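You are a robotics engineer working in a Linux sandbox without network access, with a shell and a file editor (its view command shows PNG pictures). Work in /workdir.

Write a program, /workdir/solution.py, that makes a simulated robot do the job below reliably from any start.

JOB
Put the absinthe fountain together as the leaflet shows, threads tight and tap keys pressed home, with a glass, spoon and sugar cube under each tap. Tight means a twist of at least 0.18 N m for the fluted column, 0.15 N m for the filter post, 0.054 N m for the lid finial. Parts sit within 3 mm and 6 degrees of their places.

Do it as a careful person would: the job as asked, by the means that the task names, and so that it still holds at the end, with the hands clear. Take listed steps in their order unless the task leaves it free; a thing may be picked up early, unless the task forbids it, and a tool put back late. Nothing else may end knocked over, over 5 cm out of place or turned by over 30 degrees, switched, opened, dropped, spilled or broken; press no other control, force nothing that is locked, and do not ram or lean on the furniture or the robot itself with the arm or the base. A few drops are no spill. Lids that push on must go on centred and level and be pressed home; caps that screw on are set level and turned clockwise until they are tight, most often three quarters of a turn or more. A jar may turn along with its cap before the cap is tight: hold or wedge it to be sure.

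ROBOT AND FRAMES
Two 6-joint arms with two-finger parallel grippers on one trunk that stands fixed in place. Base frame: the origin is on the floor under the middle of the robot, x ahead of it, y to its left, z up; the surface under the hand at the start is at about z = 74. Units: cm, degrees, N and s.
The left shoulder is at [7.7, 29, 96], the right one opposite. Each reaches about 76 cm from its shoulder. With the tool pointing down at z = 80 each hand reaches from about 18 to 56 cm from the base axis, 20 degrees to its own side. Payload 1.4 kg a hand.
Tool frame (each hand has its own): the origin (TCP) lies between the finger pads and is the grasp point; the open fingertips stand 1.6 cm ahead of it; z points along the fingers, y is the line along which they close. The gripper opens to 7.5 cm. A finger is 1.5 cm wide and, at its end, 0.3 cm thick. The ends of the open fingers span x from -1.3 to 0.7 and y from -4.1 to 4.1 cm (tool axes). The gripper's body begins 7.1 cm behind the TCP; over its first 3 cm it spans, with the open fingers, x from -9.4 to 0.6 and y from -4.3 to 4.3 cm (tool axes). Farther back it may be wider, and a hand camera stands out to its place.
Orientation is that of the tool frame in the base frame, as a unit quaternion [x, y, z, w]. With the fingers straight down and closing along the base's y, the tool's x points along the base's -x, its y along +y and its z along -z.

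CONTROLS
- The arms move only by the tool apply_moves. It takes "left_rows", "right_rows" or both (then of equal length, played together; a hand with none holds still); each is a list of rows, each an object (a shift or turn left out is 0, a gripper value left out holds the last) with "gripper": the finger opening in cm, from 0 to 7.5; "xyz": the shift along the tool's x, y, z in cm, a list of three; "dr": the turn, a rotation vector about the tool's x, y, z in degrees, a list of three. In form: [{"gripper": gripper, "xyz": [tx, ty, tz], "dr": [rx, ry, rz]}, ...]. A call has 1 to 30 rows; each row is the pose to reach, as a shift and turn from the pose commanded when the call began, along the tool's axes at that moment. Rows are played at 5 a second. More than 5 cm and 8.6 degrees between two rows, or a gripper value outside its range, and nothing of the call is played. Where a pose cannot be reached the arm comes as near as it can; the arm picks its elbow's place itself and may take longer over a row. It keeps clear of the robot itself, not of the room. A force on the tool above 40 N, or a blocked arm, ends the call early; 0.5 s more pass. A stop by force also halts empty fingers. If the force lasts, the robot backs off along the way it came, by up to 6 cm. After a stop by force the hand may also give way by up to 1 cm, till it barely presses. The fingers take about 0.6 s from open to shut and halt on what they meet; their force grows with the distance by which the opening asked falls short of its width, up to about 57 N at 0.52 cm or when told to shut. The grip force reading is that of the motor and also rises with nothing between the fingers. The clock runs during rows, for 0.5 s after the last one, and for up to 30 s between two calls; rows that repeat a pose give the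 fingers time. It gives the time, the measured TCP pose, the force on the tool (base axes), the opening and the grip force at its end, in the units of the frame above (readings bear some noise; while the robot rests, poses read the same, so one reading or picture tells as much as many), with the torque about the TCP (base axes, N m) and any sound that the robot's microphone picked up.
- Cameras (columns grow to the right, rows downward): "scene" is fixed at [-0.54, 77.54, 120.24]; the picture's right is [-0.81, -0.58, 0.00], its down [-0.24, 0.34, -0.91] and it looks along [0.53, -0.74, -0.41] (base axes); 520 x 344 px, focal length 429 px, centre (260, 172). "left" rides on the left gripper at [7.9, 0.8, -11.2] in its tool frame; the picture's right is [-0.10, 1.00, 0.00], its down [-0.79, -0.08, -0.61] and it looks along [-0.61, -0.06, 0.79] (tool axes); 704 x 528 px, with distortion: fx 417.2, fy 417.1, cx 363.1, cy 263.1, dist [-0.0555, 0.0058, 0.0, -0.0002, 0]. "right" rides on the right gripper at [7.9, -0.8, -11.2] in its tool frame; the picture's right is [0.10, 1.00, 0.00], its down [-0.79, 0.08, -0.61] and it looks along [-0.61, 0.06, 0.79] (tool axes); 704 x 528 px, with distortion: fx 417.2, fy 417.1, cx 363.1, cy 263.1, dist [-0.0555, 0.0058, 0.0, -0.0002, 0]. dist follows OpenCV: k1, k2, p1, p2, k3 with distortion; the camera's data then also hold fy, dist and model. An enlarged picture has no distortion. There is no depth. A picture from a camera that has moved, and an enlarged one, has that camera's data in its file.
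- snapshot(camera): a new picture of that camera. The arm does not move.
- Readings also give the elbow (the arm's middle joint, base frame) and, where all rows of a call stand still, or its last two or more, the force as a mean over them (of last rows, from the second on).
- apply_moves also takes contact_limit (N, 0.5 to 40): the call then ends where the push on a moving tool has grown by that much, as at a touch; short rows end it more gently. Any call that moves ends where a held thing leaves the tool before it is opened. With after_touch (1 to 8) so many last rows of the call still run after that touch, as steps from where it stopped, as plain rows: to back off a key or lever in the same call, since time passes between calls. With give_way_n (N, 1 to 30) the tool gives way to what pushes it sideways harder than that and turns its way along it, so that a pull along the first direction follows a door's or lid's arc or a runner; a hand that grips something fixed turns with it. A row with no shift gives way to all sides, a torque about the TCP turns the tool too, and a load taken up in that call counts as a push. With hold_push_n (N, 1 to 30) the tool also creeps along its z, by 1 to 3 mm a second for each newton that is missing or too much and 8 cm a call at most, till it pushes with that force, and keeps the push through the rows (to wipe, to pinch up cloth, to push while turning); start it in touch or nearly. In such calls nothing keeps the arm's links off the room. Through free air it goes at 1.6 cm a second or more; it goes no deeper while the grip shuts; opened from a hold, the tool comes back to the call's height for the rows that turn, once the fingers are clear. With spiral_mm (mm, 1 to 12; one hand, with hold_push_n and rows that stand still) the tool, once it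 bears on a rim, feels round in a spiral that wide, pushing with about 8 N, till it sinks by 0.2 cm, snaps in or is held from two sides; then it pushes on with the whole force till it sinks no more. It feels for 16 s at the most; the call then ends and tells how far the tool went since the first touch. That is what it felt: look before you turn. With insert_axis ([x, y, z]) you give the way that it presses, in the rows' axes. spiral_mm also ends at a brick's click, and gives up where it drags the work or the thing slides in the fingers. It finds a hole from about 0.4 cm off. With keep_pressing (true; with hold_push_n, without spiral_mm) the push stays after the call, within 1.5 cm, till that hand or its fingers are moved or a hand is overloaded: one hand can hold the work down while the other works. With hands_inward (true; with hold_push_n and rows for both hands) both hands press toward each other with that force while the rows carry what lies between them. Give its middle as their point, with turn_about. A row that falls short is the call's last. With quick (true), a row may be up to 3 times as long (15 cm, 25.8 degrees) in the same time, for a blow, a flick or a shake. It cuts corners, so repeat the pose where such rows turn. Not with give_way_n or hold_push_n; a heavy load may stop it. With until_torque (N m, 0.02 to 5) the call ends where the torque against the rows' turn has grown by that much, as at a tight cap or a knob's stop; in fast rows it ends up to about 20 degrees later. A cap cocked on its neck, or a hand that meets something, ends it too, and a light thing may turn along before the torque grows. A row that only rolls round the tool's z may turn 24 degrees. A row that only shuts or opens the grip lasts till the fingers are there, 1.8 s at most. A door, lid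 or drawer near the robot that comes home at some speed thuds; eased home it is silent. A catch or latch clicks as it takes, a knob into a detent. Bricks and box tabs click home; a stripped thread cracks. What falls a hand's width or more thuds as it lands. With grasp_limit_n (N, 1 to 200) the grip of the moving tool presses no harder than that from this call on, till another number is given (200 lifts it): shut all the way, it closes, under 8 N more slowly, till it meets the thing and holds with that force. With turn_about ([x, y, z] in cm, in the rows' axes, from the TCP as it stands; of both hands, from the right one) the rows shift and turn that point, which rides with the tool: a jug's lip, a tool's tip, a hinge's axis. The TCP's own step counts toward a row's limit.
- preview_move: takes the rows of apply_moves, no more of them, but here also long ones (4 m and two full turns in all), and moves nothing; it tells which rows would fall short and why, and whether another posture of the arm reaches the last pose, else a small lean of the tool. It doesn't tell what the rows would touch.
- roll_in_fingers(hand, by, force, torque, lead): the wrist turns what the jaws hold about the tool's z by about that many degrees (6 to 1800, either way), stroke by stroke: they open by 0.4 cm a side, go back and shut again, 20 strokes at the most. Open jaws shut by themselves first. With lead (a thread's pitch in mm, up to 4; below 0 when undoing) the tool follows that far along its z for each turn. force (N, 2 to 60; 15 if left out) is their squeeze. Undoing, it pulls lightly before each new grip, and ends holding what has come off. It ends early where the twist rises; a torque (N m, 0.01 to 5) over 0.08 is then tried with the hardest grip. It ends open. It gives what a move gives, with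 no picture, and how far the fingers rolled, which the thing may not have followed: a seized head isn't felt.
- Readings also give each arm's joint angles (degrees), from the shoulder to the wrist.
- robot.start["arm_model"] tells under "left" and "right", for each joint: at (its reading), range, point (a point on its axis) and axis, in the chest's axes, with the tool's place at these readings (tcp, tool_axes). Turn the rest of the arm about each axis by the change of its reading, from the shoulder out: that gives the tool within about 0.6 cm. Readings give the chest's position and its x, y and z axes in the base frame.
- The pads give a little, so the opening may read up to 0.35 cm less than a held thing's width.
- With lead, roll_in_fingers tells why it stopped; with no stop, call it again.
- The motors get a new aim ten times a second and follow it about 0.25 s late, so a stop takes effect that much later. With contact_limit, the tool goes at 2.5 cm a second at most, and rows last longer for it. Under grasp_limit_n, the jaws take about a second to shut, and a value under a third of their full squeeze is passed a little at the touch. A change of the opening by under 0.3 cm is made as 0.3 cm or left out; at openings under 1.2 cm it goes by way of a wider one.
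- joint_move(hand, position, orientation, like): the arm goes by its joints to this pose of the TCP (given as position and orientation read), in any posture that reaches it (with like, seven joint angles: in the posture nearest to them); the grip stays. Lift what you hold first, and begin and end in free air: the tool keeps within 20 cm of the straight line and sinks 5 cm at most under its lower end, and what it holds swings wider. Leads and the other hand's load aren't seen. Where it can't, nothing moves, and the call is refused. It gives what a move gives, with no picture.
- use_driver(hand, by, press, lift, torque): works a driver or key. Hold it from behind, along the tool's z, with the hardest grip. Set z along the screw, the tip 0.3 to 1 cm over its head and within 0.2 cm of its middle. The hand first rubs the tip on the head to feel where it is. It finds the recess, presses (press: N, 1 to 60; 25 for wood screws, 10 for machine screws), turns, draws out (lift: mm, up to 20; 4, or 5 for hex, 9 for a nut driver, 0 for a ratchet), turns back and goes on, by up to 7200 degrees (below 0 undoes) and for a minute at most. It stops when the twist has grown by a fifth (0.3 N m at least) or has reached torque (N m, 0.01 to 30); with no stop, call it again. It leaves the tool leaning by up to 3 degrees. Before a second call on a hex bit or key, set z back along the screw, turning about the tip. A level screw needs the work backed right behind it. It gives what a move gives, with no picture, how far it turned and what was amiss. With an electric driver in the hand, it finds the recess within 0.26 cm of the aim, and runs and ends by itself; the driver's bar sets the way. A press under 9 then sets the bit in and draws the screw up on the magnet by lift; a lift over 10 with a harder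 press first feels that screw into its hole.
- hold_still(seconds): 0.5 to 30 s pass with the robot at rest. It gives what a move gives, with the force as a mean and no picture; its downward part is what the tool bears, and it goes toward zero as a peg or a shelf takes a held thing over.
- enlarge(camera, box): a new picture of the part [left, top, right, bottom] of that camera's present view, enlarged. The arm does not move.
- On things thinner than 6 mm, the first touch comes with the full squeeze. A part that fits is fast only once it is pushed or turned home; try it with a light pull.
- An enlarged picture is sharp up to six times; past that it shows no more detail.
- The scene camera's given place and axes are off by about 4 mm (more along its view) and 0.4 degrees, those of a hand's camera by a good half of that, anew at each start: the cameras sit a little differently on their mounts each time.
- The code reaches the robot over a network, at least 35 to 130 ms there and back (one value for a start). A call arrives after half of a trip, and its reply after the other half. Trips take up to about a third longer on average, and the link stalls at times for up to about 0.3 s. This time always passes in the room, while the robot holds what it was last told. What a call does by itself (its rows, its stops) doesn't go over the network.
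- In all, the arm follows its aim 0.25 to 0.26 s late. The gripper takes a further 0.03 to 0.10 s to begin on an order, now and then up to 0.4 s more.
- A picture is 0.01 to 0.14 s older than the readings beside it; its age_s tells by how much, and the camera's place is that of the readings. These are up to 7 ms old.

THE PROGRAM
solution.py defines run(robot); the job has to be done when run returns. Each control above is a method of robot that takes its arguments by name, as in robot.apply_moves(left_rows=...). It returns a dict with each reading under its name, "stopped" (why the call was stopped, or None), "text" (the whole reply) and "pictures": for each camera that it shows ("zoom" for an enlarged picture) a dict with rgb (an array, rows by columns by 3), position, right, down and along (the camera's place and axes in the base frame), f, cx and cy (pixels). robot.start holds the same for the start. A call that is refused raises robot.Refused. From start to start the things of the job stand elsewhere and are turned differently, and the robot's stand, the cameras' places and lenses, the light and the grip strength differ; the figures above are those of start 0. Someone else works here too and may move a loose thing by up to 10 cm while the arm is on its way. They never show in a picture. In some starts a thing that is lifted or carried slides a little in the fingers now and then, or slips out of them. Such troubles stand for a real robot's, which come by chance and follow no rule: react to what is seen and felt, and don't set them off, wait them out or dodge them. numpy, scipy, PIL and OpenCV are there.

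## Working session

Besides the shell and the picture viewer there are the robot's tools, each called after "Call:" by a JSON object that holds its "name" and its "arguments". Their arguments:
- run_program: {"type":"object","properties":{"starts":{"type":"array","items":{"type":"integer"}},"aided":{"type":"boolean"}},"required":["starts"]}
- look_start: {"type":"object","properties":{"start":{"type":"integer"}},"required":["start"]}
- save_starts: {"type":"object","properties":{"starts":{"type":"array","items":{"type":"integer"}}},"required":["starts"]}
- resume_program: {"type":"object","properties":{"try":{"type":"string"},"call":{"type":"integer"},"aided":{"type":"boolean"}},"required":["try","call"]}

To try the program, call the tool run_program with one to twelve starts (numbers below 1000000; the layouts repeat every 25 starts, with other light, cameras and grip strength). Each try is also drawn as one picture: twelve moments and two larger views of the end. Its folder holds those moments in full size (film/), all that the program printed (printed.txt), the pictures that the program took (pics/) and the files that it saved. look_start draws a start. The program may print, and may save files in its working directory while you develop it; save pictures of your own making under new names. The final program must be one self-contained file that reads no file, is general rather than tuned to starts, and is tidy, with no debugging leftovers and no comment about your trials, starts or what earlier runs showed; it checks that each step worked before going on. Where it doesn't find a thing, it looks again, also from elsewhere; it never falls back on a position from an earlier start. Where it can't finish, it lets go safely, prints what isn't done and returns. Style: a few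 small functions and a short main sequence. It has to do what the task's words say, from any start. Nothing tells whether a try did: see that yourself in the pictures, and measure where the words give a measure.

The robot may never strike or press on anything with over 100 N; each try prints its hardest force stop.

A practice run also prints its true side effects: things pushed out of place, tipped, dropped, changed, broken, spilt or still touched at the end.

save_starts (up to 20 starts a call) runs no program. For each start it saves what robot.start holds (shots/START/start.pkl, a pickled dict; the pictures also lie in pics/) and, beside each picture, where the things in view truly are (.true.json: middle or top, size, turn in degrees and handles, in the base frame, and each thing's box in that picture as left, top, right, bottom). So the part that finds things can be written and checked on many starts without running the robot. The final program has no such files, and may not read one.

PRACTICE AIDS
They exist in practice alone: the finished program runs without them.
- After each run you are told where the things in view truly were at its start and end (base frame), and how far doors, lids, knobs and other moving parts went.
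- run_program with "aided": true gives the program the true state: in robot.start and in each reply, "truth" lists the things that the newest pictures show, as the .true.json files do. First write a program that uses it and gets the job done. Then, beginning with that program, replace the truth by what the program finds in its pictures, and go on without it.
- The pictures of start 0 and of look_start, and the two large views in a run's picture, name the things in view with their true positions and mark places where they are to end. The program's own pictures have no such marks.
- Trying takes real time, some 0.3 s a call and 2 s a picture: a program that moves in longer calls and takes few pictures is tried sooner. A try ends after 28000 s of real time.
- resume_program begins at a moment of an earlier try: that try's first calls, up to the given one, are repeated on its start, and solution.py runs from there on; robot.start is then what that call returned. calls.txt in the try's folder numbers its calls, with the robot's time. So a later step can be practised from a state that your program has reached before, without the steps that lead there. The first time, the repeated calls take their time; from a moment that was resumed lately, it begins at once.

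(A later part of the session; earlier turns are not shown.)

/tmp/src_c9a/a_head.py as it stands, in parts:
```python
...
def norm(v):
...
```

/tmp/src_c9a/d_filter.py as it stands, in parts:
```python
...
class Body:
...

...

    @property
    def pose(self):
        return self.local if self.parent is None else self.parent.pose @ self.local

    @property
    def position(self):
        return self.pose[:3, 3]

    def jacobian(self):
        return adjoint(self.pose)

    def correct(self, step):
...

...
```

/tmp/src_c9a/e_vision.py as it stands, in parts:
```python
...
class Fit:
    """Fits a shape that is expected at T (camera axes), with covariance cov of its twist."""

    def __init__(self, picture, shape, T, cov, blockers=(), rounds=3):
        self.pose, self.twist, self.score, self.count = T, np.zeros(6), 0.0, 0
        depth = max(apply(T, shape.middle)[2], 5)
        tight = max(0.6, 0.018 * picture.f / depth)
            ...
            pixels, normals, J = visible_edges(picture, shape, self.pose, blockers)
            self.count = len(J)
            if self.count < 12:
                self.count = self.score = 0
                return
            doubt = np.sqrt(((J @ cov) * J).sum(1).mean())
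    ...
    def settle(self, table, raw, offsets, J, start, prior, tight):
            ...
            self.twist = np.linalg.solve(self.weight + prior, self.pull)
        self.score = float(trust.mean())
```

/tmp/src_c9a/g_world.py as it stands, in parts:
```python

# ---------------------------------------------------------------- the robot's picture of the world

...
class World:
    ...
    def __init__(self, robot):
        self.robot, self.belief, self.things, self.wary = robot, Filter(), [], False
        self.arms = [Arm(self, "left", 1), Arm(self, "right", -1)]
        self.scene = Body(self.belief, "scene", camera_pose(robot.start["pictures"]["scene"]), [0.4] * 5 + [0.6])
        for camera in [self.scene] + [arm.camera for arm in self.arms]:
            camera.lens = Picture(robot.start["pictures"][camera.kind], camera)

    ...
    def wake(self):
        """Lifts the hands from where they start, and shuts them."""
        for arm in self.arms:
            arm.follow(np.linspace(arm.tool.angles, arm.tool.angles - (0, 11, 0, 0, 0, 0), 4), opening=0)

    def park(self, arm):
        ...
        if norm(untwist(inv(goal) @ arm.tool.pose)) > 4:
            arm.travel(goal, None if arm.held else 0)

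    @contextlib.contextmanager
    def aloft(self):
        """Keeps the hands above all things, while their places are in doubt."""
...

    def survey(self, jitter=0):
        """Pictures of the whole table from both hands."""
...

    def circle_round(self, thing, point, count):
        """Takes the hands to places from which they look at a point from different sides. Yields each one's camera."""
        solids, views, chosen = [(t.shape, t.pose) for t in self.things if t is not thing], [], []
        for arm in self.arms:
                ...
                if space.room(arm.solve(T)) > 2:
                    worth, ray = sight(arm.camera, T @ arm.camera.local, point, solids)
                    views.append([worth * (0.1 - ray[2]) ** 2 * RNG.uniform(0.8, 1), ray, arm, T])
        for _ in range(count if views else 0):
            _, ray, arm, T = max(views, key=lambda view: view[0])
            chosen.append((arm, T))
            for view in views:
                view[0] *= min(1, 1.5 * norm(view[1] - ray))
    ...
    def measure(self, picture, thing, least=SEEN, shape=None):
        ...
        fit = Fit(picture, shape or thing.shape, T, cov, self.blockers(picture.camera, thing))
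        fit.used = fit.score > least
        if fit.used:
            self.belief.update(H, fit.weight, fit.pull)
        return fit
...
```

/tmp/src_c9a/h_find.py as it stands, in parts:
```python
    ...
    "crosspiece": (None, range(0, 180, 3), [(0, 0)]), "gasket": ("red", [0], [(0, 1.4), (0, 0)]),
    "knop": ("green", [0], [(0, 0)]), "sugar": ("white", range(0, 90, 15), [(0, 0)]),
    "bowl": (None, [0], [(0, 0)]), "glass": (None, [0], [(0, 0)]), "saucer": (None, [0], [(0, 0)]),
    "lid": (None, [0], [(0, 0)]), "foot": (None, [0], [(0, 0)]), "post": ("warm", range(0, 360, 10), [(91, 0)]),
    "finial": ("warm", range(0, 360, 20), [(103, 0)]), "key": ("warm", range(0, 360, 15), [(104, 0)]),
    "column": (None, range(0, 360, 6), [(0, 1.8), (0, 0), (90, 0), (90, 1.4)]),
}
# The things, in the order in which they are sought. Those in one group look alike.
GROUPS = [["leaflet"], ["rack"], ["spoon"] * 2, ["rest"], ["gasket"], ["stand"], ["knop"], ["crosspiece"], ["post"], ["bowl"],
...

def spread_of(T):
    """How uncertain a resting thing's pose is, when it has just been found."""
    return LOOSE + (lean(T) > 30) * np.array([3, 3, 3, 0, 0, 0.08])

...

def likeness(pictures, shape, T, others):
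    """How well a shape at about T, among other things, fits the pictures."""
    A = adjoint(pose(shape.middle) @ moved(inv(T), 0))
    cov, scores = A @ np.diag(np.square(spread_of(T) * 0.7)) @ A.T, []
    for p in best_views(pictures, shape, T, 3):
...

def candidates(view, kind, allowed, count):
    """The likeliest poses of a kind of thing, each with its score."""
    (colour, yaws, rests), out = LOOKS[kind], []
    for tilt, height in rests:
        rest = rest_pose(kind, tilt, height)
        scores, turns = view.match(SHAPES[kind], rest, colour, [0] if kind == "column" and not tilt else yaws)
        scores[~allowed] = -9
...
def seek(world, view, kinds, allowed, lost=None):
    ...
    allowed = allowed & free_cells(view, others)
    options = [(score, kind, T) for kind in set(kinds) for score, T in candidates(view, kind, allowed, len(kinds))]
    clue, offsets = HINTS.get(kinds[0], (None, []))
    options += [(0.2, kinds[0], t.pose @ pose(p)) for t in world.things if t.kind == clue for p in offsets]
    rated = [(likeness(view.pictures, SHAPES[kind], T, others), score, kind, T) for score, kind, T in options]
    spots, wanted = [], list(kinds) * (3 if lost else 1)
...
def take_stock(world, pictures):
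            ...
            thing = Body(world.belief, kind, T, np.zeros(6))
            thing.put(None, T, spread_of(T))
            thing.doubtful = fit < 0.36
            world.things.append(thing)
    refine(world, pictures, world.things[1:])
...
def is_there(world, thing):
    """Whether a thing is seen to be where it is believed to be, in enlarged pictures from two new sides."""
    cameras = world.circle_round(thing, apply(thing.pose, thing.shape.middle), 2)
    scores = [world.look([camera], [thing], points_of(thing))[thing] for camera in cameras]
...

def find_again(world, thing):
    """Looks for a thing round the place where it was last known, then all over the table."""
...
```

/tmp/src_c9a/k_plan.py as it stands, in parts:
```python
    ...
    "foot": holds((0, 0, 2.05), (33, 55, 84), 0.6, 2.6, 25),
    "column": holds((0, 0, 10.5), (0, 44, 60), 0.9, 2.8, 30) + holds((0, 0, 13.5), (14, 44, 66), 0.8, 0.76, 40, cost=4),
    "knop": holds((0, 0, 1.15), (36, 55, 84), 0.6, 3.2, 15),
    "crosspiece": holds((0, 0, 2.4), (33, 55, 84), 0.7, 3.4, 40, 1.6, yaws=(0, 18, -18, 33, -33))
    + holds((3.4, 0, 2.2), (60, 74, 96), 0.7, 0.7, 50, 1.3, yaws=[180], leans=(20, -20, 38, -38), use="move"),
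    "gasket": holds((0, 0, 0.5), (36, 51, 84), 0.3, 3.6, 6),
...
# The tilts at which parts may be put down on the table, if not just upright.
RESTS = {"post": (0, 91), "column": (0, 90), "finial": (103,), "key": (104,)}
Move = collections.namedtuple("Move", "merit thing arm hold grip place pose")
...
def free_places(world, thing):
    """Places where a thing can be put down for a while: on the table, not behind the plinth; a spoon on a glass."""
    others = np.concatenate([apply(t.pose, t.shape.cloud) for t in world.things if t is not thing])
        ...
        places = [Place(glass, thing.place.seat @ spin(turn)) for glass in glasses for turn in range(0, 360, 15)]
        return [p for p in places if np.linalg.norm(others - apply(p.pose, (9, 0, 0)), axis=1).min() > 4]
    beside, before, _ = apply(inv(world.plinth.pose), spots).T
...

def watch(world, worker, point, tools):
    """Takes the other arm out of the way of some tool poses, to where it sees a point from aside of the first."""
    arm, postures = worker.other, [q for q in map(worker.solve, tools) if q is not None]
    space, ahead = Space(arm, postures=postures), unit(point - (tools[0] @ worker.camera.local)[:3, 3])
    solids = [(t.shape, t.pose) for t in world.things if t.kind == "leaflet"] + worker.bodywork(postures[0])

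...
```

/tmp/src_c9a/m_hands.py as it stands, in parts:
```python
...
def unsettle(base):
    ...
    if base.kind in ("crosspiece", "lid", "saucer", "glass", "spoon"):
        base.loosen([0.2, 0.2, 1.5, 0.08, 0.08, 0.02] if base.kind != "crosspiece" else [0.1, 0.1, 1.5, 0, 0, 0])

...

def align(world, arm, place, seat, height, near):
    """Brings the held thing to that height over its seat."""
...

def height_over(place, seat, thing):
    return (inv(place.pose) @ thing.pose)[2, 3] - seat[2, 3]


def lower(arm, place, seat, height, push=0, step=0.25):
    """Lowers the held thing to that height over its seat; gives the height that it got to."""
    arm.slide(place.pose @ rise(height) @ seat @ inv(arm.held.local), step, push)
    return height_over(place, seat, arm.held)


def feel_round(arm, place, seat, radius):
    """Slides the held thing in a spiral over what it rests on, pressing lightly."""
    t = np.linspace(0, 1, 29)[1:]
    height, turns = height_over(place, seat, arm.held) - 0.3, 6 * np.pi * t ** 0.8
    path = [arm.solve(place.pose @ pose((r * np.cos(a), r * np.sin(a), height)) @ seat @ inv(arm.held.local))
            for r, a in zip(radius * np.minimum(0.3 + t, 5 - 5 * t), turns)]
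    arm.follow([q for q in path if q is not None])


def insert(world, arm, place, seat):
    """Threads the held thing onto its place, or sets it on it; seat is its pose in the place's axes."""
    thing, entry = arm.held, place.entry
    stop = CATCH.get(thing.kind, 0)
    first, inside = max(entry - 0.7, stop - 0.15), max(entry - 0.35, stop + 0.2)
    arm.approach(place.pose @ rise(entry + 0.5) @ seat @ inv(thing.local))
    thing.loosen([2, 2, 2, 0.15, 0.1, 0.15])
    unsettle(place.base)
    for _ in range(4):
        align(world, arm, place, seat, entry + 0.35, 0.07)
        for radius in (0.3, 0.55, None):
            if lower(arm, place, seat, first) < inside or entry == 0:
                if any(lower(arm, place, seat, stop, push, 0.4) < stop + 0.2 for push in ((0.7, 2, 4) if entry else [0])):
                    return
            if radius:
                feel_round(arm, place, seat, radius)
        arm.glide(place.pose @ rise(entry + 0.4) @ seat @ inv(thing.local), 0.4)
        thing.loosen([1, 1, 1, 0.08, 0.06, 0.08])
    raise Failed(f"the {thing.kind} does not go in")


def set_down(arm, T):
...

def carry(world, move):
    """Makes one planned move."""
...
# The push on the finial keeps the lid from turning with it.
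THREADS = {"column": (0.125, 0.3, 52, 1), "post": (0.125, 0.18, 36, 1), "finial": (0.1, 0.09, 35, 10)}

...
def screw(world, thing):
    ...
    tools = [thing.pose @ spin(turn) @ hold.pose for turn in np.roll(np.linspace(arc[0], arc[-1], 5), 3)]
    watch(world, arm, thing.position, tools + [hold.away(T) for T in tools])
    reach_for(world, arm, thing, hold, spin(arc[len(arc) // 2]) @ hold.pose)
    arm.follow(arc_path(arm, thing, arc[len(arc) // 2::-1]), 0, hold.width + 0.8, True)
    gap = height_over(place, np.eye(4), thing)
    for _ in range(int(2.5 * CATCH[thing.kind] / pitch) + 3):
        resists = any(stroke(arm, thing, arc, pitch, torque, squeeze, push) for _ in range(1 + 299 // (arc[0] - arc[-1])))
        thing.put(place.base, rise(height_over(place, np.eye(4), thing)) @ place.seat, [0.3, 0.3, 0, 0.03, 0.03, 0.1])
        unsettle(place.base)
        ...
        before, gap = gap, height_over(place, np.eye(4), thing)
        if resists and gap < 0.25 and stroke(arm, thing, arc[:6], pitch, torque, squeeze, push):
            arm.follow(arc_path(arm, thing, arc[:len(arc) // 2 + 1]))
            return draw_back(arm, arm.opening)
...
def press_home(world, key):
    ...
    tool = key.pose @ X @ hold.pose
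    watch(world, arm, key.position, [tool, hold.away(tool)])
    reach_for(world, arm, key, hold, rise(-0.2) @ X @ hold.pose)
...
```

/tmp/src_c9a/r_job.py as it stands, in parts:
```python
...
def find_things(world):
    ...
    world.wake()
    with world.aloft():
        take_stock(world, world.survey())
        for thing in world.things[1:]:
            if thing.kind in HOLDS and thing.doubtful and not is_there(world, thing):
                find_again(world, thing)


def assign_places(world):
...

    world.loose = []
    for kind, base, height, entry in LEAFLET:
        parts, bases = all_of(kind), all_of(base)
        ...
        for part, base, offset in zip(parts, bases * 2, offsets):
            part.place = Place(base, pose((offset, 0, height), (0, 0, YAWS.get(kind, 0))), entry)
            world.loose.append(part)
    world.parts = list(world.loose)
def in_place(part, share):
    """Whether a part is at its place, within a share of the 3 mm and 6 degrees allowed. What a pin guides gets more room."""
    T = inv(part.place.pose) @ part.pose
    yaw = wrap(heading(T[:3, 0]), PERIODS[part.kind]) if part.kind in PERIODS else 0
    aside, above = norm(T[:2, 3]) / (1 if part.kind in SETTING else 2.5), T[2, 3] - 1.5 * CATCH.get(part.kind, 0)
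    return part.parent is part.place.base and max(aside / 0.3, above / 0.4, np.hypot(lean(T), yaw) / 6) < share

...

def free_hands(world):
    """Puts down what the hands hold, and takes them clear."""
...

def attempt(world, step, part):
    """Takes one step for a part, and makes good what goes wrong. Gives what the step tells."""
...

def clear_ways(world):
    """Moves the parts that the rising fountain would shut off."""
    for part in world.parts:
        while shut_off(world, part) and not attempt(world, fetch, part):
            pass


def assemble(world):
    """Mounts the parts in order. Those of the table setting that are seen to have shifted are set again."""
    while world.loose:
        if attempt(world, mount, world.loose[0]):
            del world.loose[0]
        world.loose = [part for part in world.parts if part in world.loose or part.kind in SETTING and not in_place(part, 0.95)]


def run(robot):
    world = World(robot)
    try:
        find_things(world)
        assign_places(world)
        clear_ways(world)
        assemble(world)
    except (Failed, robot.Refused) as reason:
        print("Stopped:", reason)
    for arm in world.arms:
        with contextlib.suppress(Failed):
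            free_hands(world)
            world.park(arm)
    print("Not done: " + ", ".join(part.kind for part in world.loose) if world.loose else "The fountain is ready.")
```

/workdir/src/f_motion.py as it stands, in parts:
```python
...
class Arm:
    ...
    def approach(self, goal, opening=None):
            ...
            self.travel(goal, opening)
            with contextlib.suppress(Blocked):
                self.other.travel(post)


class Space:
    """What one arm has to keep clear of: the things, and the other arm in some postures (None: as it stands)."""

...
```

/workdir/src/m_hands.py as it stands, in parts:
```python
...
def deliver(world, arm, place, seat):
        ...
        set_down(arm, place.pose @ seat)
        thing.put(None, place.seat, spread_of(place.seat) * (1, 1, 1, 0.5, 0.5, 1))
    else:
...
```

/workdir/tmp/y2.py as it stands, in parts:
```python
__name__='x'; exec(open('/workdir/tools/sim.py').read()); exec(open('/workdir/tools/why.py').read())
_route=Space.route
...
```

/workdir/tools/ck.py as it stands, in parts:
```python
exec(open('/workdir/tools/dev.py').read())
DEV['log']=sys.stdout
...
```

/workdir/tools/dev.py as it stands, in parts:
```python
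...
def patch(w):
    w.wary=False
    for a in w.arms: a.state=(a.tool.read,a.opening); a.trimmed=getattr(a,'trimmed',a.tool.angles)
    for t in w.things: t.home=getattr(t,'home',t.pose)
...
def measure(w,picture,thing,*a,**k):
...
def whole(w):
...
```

```bash
cd /workdir; python3 - <<'E'
exec(open('/workdir/tools/ed.py').read())
# vision: worst-direction score
sub('src/e_vision.py',"self.pose, self.twist, self.score, self.count = T, np.zeros(6), 0.0, 0","self.pose, self.twist, self.score, self.least = T, np.zeros(6), 0.0, None")
sub('src/e_vision.py',"""            self.count = len(J)
            if self.count < 12:
                self.count = self.score = 0
                return""","""            if len(J) < 12:
                self.score = 0.0
                return""")
sub('src/e_vision.py','''    """Fits a shape that is expected at T (camera axes), with covariance cov of its twist."""
''','''    """Fits a shape that is expected at T (camera axes), with covariance cov of its twist.

    score is the share of its edges that the picture bears out, least that share in the worst level direction.
    """
''')
sub('src/e_vision.py',"        self.score = float(trust.mean())\n","""        level = J[:, 3:5]
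        self.score = trust.mean()
        self.least = np.linalg.eigvals(np.linalg.solve(level.T @ level + np.eye(2), level.T * trust @ level)).real.min()
""")
sub('src/e_vision.py',"T, np.zeros(6), 0.0, None","T, np.zeros(6), 0.0, 0.0")
sub('src/g_world.py',"""        fit.used = fit.score > least
        if fit.used:
""","""        if fit.score > least:
""")
sub('tools/dev.py',"    fit=_measure(w,picture,thing,*a,**k)\n","    fit=_measure(w,picture,thing,*a,**k); fit.used=fit.score>SEEN\n")
sub('tools/dev.py',"'%.2f n=%d'%(fit.score,fit.count)","'%.2f/%.2f n=%d'%(fit.score,fit.least,len(px))")
# world
sub('src/g_world.py',"""            arm.travel(goal, None if arm.held else 0)
""","""            with contextlib.suppress(Blocked):
                arm.travel(goal, None if arm.held else 0)

    def free_arms(self):
        return [arm for arm in self.arms if arm.held is None]
""")
sub('src/g_world.py',"""        for arm in self.arms:
            self.park(arm.other)
            for view in SURVEY:""","""        for arm in self.free_arms():
            self.park(arm.other)
            for view in SURVEY:""")
sub('src/g_world.py',"""        for arm in self.arms:
            space = Space(arm, postures=())""","""        for arm in self.free_arms():
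            space = Space(arm, postures=())""")
sub('src/g_world.py',"""            _, ray, arm, T = max(views, key=lambda view: view[0])
            chosen.append((arm, T))
""","""            worth, ray, arm, T = max(views, key=lambda view: view[0])
            chosen += [(arm, T)] * bool(worth)
""")
sub('src/g_world.py',"""        for camera in [self.scene] + [arm.camera for arm in self.arms]:
""","""        self.cameras = [self.scene] + [arm.camera for arm in self.arms]
        for camera in self.cameras:
""")
sub('src/g_world.py',"        self.robot, self.belief, self.things, self.wary = robot, Filter(), [], False\n","        self.robot, self.belief, self.things, self.wary = robot, Filter(), [], False\n")
sub('tools/dev.py',"    w.wary=False\n","    w.wary=False; w.cameras=[w.scene]+[a.camera for a in w.arms]\n")
# finding
sub('src/h_find.py','''    "knop": ("green", [0], [(0, 0)]),''','''    "knop": ("green", range(190, 360, 20), [(0, 0)]),''')
sub('src/h_find.py','''    "bowl": (None, [0], [(0, 0)]),''','''    "bowl": (None, range(0, 360, 10), [(0, 0)]),''')
sub('src/h_find.py','''[(0, 1.8), (0, 0), (90, 0), (90, 1.4)]),
}
''','''[(0, 1.8), (0, 0), (90, 0)]),
}
# The tilts at which parts come to rest when they have fallen over.
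FALLEN = {"crosspiece": (90, 180, 270), "knop": (90,), "bowl": (97,), "column": (72, 81, 99)}
''')
sub('src/h_find.py','''def candidates(view, kind, allowed, count):
    """The likeliest poses of a kind of thing, each with its score."""
    (colour, yaws, rests), out = LOOKS[kind], []
    for tilt, height in rests:
        rest = rest_pose(kind, tilt, height)
        scores, turns = view.match(SHAPES[kind], rest, colour, [0] if kind == "column" and not tilt else yaws)''','''def candidates(view, kind, allowed, count, fallen):
    """The likeliest poses of a kind of thing, each with its score."""
    (colour, yaws, rests), out = LOOKS[kind], []
    for tilt, height in rests + [(tilt, 0) for tilt in FALLEN.get(kind, ()) if fallen]:
        rest = rest_pose(kind, tilt, height)
        scores, turns = view.match(SHAPES[kind], rest, colour, [0] if SHAPES[kind].round and not tilt else yaws)''')
sub('src/h_find.py',"candidates(view, kind, allowed, len(kinds))]","candidates(view, kind, allowed, len(kinds), lost)]")
sub('src/h_find.py',"""            thing.doubtful = fit < 0.36
""","""            thing.doubtful, thing.home = fit < 0.36, T
""")
cut('src/h_find.py',"def find_again(world, thing):",None,'''def has_stayed(world, thing):
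    """Whether a large thing is seen not to have shifted any way, from where the cameras are."""
    pictures = filter(None, (world.close_up(camera, points_of(thing)) for camera in world.cameras))
    fits = [world.measure(picture, thing, 0.45) for picture in pictures]
    return np.mean([fit.least for fit in fits if fit.score] or [0]) > SEEN


def find_again(world, thing):
    """Looks for a thing round the place where it was last known, then all over the table."""
    if thing.parent and is_there(world, thing):
        return
    spot, reach = ground(thing.shape, thing.pose)[:3, 3], 11 + thing.shape.radius
    room = np.concatenate([spot + circle(r, z, n=12) for r in (5, 0.8 * reach) for z in (0, thing.shape.middle[2] * 2)])
    taken = cKDTree([t.centre for t in world.things if t.kind in HOLDS and thing not in lineage(t)])
    for near in (True, False, False):
        pictures = (list(filter(None, (world.close_up(camera, room) for camera in world.circle_round(thing, spot, 5))))
                    if near else world.survey(1))
        for picture in pictures:
            world.place(picture)
        view = TopView(pictures, spot[:2] + np.array([[-1], [1]]) * (reach + 2) if near else AREA)
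        for _, T, _ in seek(world, view, [thing.kind], near or view.table(), thing) if pictures else ():
            thing.put(None, T, spread_of(thing.kind, T))
            refine(world, pictures, [thing])
            if is_there(world, thing) and taken.query(thing.centre)[0] > 1.2:
                return
    raise Failed(f"can't find the {thing.kind}")
''')
sub('src/h_find.py','''def spread_of(T):
    """How uncertain a resting thing's pose is, when it has just been found."""
    return LOOSE + (lean(T) > 30) * np.array([3, 3, 3, 0, 0, 0.08])''','''def spread_of(kind, T):
    """How uncertain a resting thing's pose is, when it has just been found."""
    return LOOSE + (lean(T) > 30) * np.array([4, 4, 3, 0, 0, 0.6] if kind == "column" else [3, 3, 3, 0, 0, 0.08])''')
sub('src/h_find.py','''def likeness(pictures, shape, T, others):
    """How well a shape at about T, among other things, fits the pictures."""
    A = adjoint(pose(shape.middle) @ moved(inv(T), 0))
    cov, scores = A @ np.diag(np.square(spread_of(T) * 0.7)) @ A.T, []''','''def likeness(pictures, kind, T, others):
    """How well a kind of thing at about T, among other things, fits the pictures."""
    shape = SHAPES[kind]
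    A = adjoint(pose(shape.middle) @ moved(inv(T), 0))
    cov, scores = A @ np.diag(np.square(spread_of(kind, T) * 0.7)) @ A.T, []''')
sub('src/h_find.py',"likeness(view.pictures, SHAPES[kind], T, others)","likeness(view.pictures, kind, T, others)")
sub('src/h_find.py',"            thing.put(None, T, spread_of(T))\n            thing.doubtful","            thing.put(None, T, spread_of(kind, T))\n            thing.doubtful")
sub('src/h_find.py',"world.circle_round(thing, apply(thing.pose, thing.shape.middle), 2)","world.circle_round(thing, thing.centre, 2)")
sub('src/d_filter.py',"""    def jacobian(self):
        return adjoint(self.pose)
""","""    @property
    def centre(self):
        return apply(self.pose, self.shape.middle)

    def jacobian(self):
        return adjoint(self.pose)
""")
sub('src/m_hands.py',"spread_of(place.seat) *","spread_of(thing.kind, place.seat) *")
# planning
sub('src/k_plan.py',"""0.8, 0.76, 40, cost=4),
    "knop": holds((0, 0, 1.15), (36, 55, 84), 0.6, 3.2, 15),""","""0.8, 0.76, 40, cost=4)
    + holds((0, 0, 8.2), (0, 22, 36), 0.9, 2.3, 45, 1.6, cost=1.5),
    "knop": holds((0, 0, 1.15), (36, 55, 84), 0.6, 3.2, 15) + holds((0, 0, 0.8), (0, 18, 26), 0.6, 3.2, 15, cost=1),""")
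sub('src/k_plan.py',"""holds((3.4, 0, 2.2), (60, 74, 96), 0.7, 0.7, 50, 1.3, yaws=[180], leans=(20, -20, 38, -38), use="move"),""",
"""holds((3.4, 0, 2.05), (60, 74, 96), 0.7, 0.76, 50, 1.3, yaws=[180], leans=(20, -20, 38, -38, 52, -52), use="move")
    + holds((3.4, 0, 2.05), (74, 84, 84), 0.7, 0.76, 50, 1.3, yaws=[180], leans=(135, -135), cost=-5, use="move"),""")
sub('src/k_plan.py','''RESTS = {"post": (0, 91), "column": (0, 90),''','''RESTS = {"post": (0, 91), "column": (0, 90), "crosspiece": (0, 90),''')
sub('src/k_plan.py',"""        return [p for p in places if np.linalg.norm(others - apply(p.pose, (9, 0, 0)), axis=1).min() > 4]""","""        places = [p for p in places if np.linalg.norm(others - apply(p.pose, (9, 0, 0)), axis=1).min() > 4]
        return places + [Place(None, thing.home)] * (thing.parent is not None)""")
sub('src/k_plan.py',"a spoon on a glass.","a spoon on a glass or its rest.")
sub('src/k_plan.py','''def watch(world, worker, point, tools):
    """Takes the other arm out of the way of some tool poses, to where it sees a point from aside of the first."""''','''def watch(world, worker, subjects, point, tools):
    """Takes the other arm out of the way of some tool poses, to where it sees a point on the subjects from aside of the first."""''')
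sub('src/k_plan.py','''for t in world.things if t.kind == "leaflet"] + worker''','''for t in world.things if t not in subjects] + worker''')
sub('src/k_plan.py',"sight(arm.camera, T @ arm.camera.local, point, solids)","sight(arm.camera, T @ arm.camera.local, point + 0.3 * UP, solids)")
E
export OMP_NUM_THREADS=1 OPENBLAS_NUM_THREADS=1; cat > tmp/pl1.py <<'E'
exec(open('/workdir/tools/sf.py').read())
data=closeups('plinth','/workdir/runs/03[47]*/ov/*.pkl',least=.4,most=400,minf=300)
data=[d for d in data if len(visible_edges(d[0],SHAPES['plinth'],d[1],d[2])[0])>150]
print(len(data),collections.Counter(d[0].camera.kind for d in data))
cov=np.diag(np.square([.1,.1,.2,.08,.08,.05]))
for d in [(0,0),(1,0),(3,0),(8,0),(0,1),(0,3),(2,2)]:
    r=np.array([(f.score,f.least) for p,T,bl in data[::2] for f in [Fit(p,SHAPES['plinth'],T@pose((*d,0)),cov,bl)]])
    print(d,np.percentile(r[:,0],[0,10,50,90,100]),np.percentile(r[:,1],[0,10,50,90,100]))
E
python3 tmp/pl1.py
```

```text
11 Counter({'scene': 11})
(0, 0) [0.59 0.59 0.63 0.69 0.7 ] [0.56 0.57 0.58 0.66 0.69]
(1, 0) [0.33 0.36 0.4  0.42 0.44] [0.08 0.1  0.13 0.15 0.16]
(3, 0) [0.35 0.35 0.36 0.38 0.39] [0.07 0.07 0.09 0.17 0.24]
(8, 0) [0.29 0.3  0.37 0.37 0.38] [0.08 0.09 0.12 0.16 0.16]
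(0, 1) [0.18 0.19 0.22 0.28 0.29] [0.12 0.13 0.17 0.23 0.27]
(0, 3) [0.1  0.11 0.17 0.18 0.18] [0.06 0.06 0.07 0.09 0.09]
(2, 2) [0.09 0.1  0.15 0.22 0.22] [0.05 0.05 0.08 0.19 0.19]
```

```bash
cd /workdir; python3 - <<'E'
exec(open('/workdir/tools/ed.py').read())
sub('src/h_find.py',"thing.doubtful, thing.home = fit < 0.36, T","thing.doubtful = fit < 0.36")
f='src/m_hands.py'
sub(f,"else [0.1, 0.1, 1.5, 0, 0, 0])","else [0.1, 0.1, 2.5, 0, 0, 0])")
cut(f,"def align(world","def feel_round",'''def height_over(place, seat, thing):
    return (inv(place.pose) @ thing.pose)[2, 3] - seat[2, 3]


def stage(arm, place, seat):
    """Takes the held thing to where it has most room, a little above its place."""
    space = Space(arm, postures=())
    poses = [place.pose @ rise(place.entry + height) @ seat @ inv(arm.held.local) for height in (0.5, 1, 1.5, 2)]
    arm.approach(max(poses, key=lambda T: space.room(arm.solve(T)) if arm.slack(arm.postures(T)) > 3 else -9))


def align(world, arm, place, seat, height, near):
    """Brings the held thing to that height over its seat."""
    thing, base, cameras = arm.held, place.base, [arm.camera, arm.other.camera, world.scene]
    for _ in range(5):
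        radius, top = np.clip(thing.shape.cloud[:, 1].max(), 1.6, 5), height_over(place, seat, thing) + 1.8
        focus = apply(place.pose, np.r_[circle(radius, top, n=12), circle(radius, place.entry - 1.5, n=12)])
        scores = world.look(cameras, [base, thing], focus)
        if scores[base] < 0.5 and world.scene in cameras:
            if not has_stayed(world, world.plinth):
                raise Lost(world.plinth, "the fountain has been moved")
            if scores[base] < SEEN and base.kind in SETTING:
                confirm(world, arm, base)
        if scores[thing] < SEEN + 0.05 * (not thing.shape.clear):
            thing.loosen([6, 6, 6, 0.4, 0.1, 0.4])
            continue
        above, cameras = place.pose @ rise(height) @ seat, cameras[:2]
        miss = apply(inv(above), thing.position)
        if norm(miss[:2]) < near and abs(miss[2]) < 0.2 and norm(turn_of(inv(above) @ thing.pose)) < 1.2:
            return
        arm.settle(above @ inv(thing.local), thing.local[:3, 3], near * 0.7)


def lower(arm, place, seat, height, push=0, step=0.25):
    """Lowers the held thing to that height over its seat; gives the height that it got to."""
    arm.slide(place.pose @ rise(height) @ seat @ inv(arm.held.local), step, push)
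    *aside, height = apply(inv(place.pose @ pose(seat[:3, 3])), arm.held.position)
    if norm(aside) > 1.2:
        arm.slide(rise(place.entry + 1 - height) @ arm.tool.pose, 0.4)
        raise Lost(place.base, f"the {arm.held.kind} has been drawn aside")
    return height


''')
sub(f,"    arm.approach(place.pose @ rise(entry + 0.5) @ seat @ inv(thing.local))\n","    stage(arm, place, seat)\n")
cut(f,"def carry(world","# ------",'''def attend(world, move):
    """Has the other hand watch the place that a move leads to."""
    thing, place = move.thing, move.place
    start, goal = thing.pose @ move.grip, place.pose @ move.pose @ move.grip
    tools = [rise(place.entry) @ goal, rise(place.entry + 2) @ goal, goal, start, rise(lift_of(thing)) @ start]
    watch(world, move.arm, [thing, place.base], apply(place.pose, place.entry * UP), tools + [move.hold.away(T) for T in tools])


def carry(world, move):
    """Makes one planned move."""
    attend(world, move)
    pick(world, move)
    deliver(world, move.arm, move.place, move.pose)


def get_rid(world, arm, places):
    """Puts the held thing at the best of some places that its grip allows. Gives whether there was one."""
    thing, hold = arm.held, arm.hold
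    spaces = spaces_for(world, [thing] + [place.base for place in places])
    spaces[arm].load = spaces[arm].load[:0]
    options = [(value, place, X @ hold.pose @ inv(arm.move.grip)) for place in places
               for value, X in ways(spaces, thing, place.pose, [(arm, hold)], place.entry + 0.5, True).values()]
    if options:
        _, place, X = max(options, key=lambda option: option[0])
        arm.move = arm.move._replace(place=place, pose=X)
        attend(world, arm.move)
        deliver(world, arm, place, X)
    return bool(options)


''')
sub(f,'"finial": (0.1, 0.09, 35, 10)','"finial": (0.1, 0.08, 35, 12)')
sub(f,"    watch(world, arm, thing.position, tools + ","    watch(world, arm, [thing, place.base], thing.position, tools + ")
sub(f,"    watch(world, arm, key.position, [","    watch(world, arm, [key, key.parent], key.position + UP, [")
sub(f,"""    gap = height_over(place, np.eye(4), thing)
    for _ in range(int(2.5 * CATCH[thing.kind] / pitch) + 3):
        resists = any(stroke(arm, thing, arc, pitch, torque, squeeze, push) for _ in range(1 + 299 // (arc[0] - arc[-1])))
""","""    gap, stops = height_over(place, np.eye(4), thing), 0
    for _ in range(int(2.5 * CATCH[thing.kind] / pitch) + 5):
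        count = 1 + (299 if gap > 0.05 else 120) // (arc[0] - arc[-1])
        resists = any(stroke(arm, thing, arc, pitch, torque, squeeze, push) for _ in range(count))
""")
sub(f,"""        if resists and gap < 0.25 and stroke(arm, thing, arc[:6], pitch, torque, squeeze, push):
""","""        stops = (stops + resists) * (gap < 0.25)
        if stops > 1 or resists and stops and stroke(arm, thing, arc[:7], pitch, torque, squeeze, push):
""")
f='src/r_job.py'
sub(f,"            part.place = Place(base, pose((offset, 0, height), (0, 0, YAWS.get(kind, 0))), entry)\n",
"            part.home, part.place = part.pose, Place(base, pose((offset, 0, height), (0, 0, YAWS.get(kind, 0))), entry)\n")
sub(f,'''    """Whether a part is at its place, within a share of the 3 mm and 6 degrees allowed. What a pin guides gets more room."""
''','''    """Whether a part is at its place, within a share of the 3 mm and 6 degrees allowed.

    What a pin guides gets more room; the crosspiece gets less, as its turn shifts the taps.
    """
''')
sub(f,"PERIODS[part.kind]) if part.kind in PERIODS else 0\n","PERIODS.get(part.kind, 0.1)) * (2.5 if part.kind == \"crosspiece\" else 1)\n")
cut(f,"def free_hands(world)","def attempt(",'''def free_hands(world, onward=False):
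    """Puts down what the hands hold (onward: where it was to go, if they can), and takes them clear."""
    for arm in world.arms:
        thing = arm.held
        if thing and not (onward and get_rid(world, arm, [arm.move.place]) or get_rid(world, arm, free_places(world, thing))):
            raise Failed(f"found no room for the {thing.kind}")
        if arm.hold:
            draw_back(arm, arm.hold.opening)


def note_drop(arm):
    """The held thing has left the fingers: it has slid down to its seat, or lies on the table."""
    thing, place, arm.held = arm.held, arm.held.place, None
    if norm(apply(inv(place.pose), thing.position)[:2]) < 2:
        thing.put(place.base, place.seat, LOOSE * (2, 2, 1, 0.5, 0.5, 6))
    else:
        thing.put(None, ground(thing.shape, thing.pose), LOOSE)


def recover(world, mishap):
    """Makes good a step that went wrong, and what goes wrong in doing so."""
    lost = []
    for _ in range(4):
        print("Trouble:", mishap)
        thing = getattr(mishap, "thing", None)
        lost += [thing] * (thing not in lost + [None, world.plinth])
        try:
            for arm in world.arms:
                if thing and arm.held is thing:
                    note_drop(arm)
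                if arm.hold and not arm.held:
                    draw_back(arm, arm.hold.opening)
            shifted = not has_stayed(world, world.plinth)
            if shifted:
                find_again(world, world.plinth)
            free_hands(world, shifted)
            while lost:
                find_again(world, lost[0])
                del lost[0]
            return
        except Failed as another:
            mishap = another
    raise mishap


''')
cut(f,"def clear_ways(world)",None,'''def clear_ways(world):
    """Moves the parts that the rising fountain would shut off."""
    for part in world.parts:
        for _ in range(4):
            if not shut_off(world, part) or attempt(world, fetch, part):
                break


def review(world):
    """Looks at the table setting from several sides, and finds again what isn't seen there."""
    for sugar in world.parts[-2:]:
        stack = [part for part in world.parts if part.kind in SETTING and part in lineage(sugar)]
        focus = np.concatenate([points_of(part) for part in stack])
        for part in stack:
            unsettle(part)
        looks = [world.look([camera], stack, focus) for camera in world.circle_round(stack[1:], stack[1].centre, 2)]
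        for part in stack:
            if looks and max(scores[part] for scores in looks) < SEEN:
                recover(world, Lost(part, f"the {part.kind} is not at its place"))


def assemble(world):
    """Mounts the parts in order. Those of the table setting that are seen to have shifted are set again."""
    while world.loose:
        if attempt(world, mount, world.loose[0]):
            del world.loose[0]
        if not world.loose:
            review(world)
        world.loose = [part for part in world.parts if part in world.loose or part.kind in SETTING and not in_place(part, 0.95)]


def run(robot):
    world = World(robot)
    try:
        find_things(world)
        assign_places(world)
        clear_ways(world)
        assemble(world)
        print("The fountain is ready.")
    except (Failed, robot.Refused) as reason:
        print(f"Stopped: {reason}. Not done:", ", ".join(part.kind for part in world.loose) or "all of it")
    for finish in (free_hands, World.stand_back):
        with contextlib.suppress(Failed, robot.Refused):
            finish(world)
''')
sub(f,"""    with world.aloft():
        take_stock(world, world.survey())
        for thing in world.things[1:]:
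            if thing.kind in HOLDS and thing.doubtful and not is_there(world, thing):
                find_again(world, thing)
""","""    with world.aloft():
        take_stock(world, world.survey())
        for thing in world.things[1:]:
            if thing.kind in HOLDS and thing.doubtful and not is_there(world, thing):
                find_again(world, thing)
""")
sub(f,"    world.loose = []\n    for kind, base","    for kind, base")
f='src/g_world.py'
sub(f,"        self.robot, self.belief, self.things, self.wary = robot, Filter(), [], False\n","        self.robot, self.belief, self.things, self.loose, self.wary = robot, Filter(), [], [], False\n")
cut(f,"    @contextlib.contextmanager\n    def aloft","    def survey",'''    def stand_back(self):
        for arm in sorted(self.arms, key=lambda a: a.side * a.tool.pose[1, 3]):
            arm.soar()
            self.park(arm)

    @contextlib.contextmanager
    def aloft(self):
        """Keeps the hands above all things, while their places are in doubt."""
        was = self.wary
        if not was:
            self.stand_back()
        self.wary = True
        try:
            yield
        finally:
            self.wary = was

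''')
sub(f,"def circle_round(self, thing, point, count):\n        \"\"\"Takes the hands to places from which they look at a point from different sides.","def circle_round(self, subjects, point, count):\n        \"\"\"Takes the hands to places from which they look at a point on some things from different sides.")
sub(f,"for t in self.things if t is not thing], [], []","for t in self.things if t not in subjects], [], []")
f='src/h_find.py'
sub(f,"world.circle_round(thing, thing.centre, 2)","world.circle_round([thing], thing.centre, 2)")
cut(f,"def find_again(world, thing):",None,'''def search(world, thing, near):
    """Seeks a thing round the place where it was last known, or else all over the table. Gives whether it is found."""
    spot, reach = ground(thing.shape, thing.pose)[:3, 3], 11 + thing.shape.radius
    room = np.concatenate([spot + circle(r, z, n=12) for r in (5, 0.8 * reach) for z in (0, thing.shape.middle[2] * 2)])
    pictures = (list(filter(None, (world.close_up(camera, room) for camera in world.circle_round([thing], spot, 5))))
                if near else world.survey(1))
    for picture in pictures:
        world.place(picture)
    view = TopView(pictures, spot[:2] + np.array([[-1], [1]]) * (reach + 2) if near else AREA)
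    others = cKDTree([t.centre for t in world.things if t.kind in HOLDS and thing not in lineage(t)])
    for _, T, _ in seek(world, view, [thing.kind], near or view.table(), thing) if pictures else ():
        thing.put(None, T, spread_of(thing.kind, T))
        refine(world, pictures, [thing])
        if is_there(world, thing) and others.query(thing.centre)[0] > 1.2:
            return True
    return False


def find_again(world, thing):
    """Finds a thing that is not where it was believed to be."""
    with world.aloft():
        if not (thing.parent and is_there(world, thing) or any(search(world, thing, near) for near in (True, False, False))):
            raise Failed(f"can't find the {thing.kind}")
''')
sub('tools/sim.py',"    n=len(list(w.circle_round(thing,ground(thing.shape,thing.pose)[:3,3],5)))","    with w.aloft(): n=len(list(w.circle_round([thing],ground(thing.shape,thing.pose)[:3,3],5)))")
sub('tools/sim.py',"World.look=look\n","World.look=look\nhas_stayed=lambda w,t:True\n")
sub('tools/sim.py',"w.wary=False\n","w.wary=False; w.loose=[]\n")
sub('tools/dev.py',"    for arm in w.arms: w.park(arm)\n","    w.stand_back()\n")
E
grep -n "assemble\|put_aside" tools/*.py | head; cat tools/why.py | head -50
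```

```text
tools/dev.py:107:    assemble(w)
tools/sim.py:50:    try: clear_ways(w); say('|'); assemble(w); [w.park(a) for a in w.arms]; res='OK'
def why(w,arm,q,opening,touching=()):
    fr=arm.shoulder.pose@links(arm.side,q); T=fr[-1]@HOME_TOOL; res=[]
    fing=np.concatenate([(FINGER_BALLS+(0,opening/2,0,0))*(1,s,1,1) for s in(1,-1)])
    G=dict(fing=(T,fing),palm=(T,PALM_BALLS),l2=(fr[2],LINK_BALLS[2]),l3=(fr[3],LINK_BALLS[3]))
    if arm.held: G['load']=(T,np.pad(apply(arm.held.local,arm.held.shape.cloud),((0,0),(0,1))))
    for n,(X,b) in G.items():
        P=apply(X,b[:,:3])
        for t in w.things:
            if t is arm.held or t in touching and n in('fing','load'): continue
            res.append(((cKDTree(apply(t.pose,t.shape.cloud)).query(P)[0]-b[:,3]).min(),n,t.kind))
        res.append(((cKDTree(np.concatenate([apply(a.shoulder.pose,MOUNT.cloud) for a in w.arms])).query(P)[0]-b[:,3]).min(),n,'mount'))
        res.append(((cKDTree(np.concatenate([apply(X,s.cloud) for s,X in arm.other.bodywork()])).query(P)[0]-b[:,3]).min(),n,'other'))
        res+=[((SLAB.gap(P)+.5-b[:,3]).min(),n,'slab'),((TRUNK.gap(P)-b[:,3]).min(),n,'trunk')]
        if n not in('fing','load'): res.append(((P[:,2]-TABLE-b[:,3]).min(),n,'table'))
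    res.append((SLAB.gap(apply(arm.origin@forward(arm.side,q-arm.tool.offsets),np.r_[fing,PALM_BALLS][:,:3])).min()-.7,'hand','guard'))
    return ' '.join('%s-%s %.1f'%(n,k,d) for d,n,k in sorted(res)[:3])
def explain(w,th,T,base=None,last=False,n=3):
    res=[]
    for arm in w.arms:
        sp=Space(arm,touching=[th,base or th.parent],postures=())
        for hold in HOLDS[th.kind]:
            if last and hold.use!='fit': continue
            for turn in range(0,360,PERIODS.get(th.kind,8)):
                op=hold.width+.9 if last else hold.opening; X=over_table((ground(th.shape,T) if hold.use=='grab' else T@spin(turn))@hold.pose,op)
                Xs=[X,hold.away(X),rise(th.place.entry+.5 if last else lift_of(th))@X]; q=arm.postures(np.array(Xs)); sl=arm.slack(q)
                if sl.min()>1: r=[sp.room(a,[o]) for a,o in zip(q,(op,op,hold.width))]; k=np.argmin(r); res.append((min(r),sl.min(),arm,Xs[k],q[k],hold,k,op))
                elif sl.min()>-12: k=sl.argmin(); res.append((-1+sl.min()/10,sl.min(),arm,Xs[k],q[k],hold,k,op))
                if hold.use=='grab': break
    print(th.kind,T[:3,3],'head %.0f'%heading(ground(th.shape,T)[:3,0]))
    for r,sl,arm,X,q,hold,k,op in sorted(res,key=lambda x:-x[0])[:n]:
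        print('   ',arm.name,hold.use,'k%d pitch %.0f head %.0f slack %.0f room %.2f'%(k,np.degrees(np.arcsin(-X[2,2])),heading(X[:,2]),sl,r),q.round(),why(w,arm,q,op,[th,base or th.parent]))
def draw(w,name,extra=()):
    ims=[]
    pts=[(apply(t.pose,t.shape.cloud),(90,90,90)) for t in w.things]+[(SLAB.surface(2),(200,200,200))]
    for a,col in zip(w.arms,((255,0,0),(0,0,255))): pts+=[(apply(T,s.cloud),col) for s,T in a.bodywork()]
    for a,q in extra: pts+=[(apply(T,s.cloud),(0,160,0)) for s,T in a.bodywork(q)]
    for f,size in((lambda p:np.c_[50-p[:,1],85-p[:,0]],(510,660)),(lambda p:np.c_[p[:,0],135-p[:,2]],(390,510))):
        im=np.full((*size,3),255,np.uint8)
        for P,col in pts:
            u=(f(P)*6).astype(int); u=u[(u>=0).all(1)&(u<size[::-1]).all(1)]; im[u[:,1],u[:,0]]=col
        ims.append(im)
    cv2.imwrite(name,hcat(ims))
```

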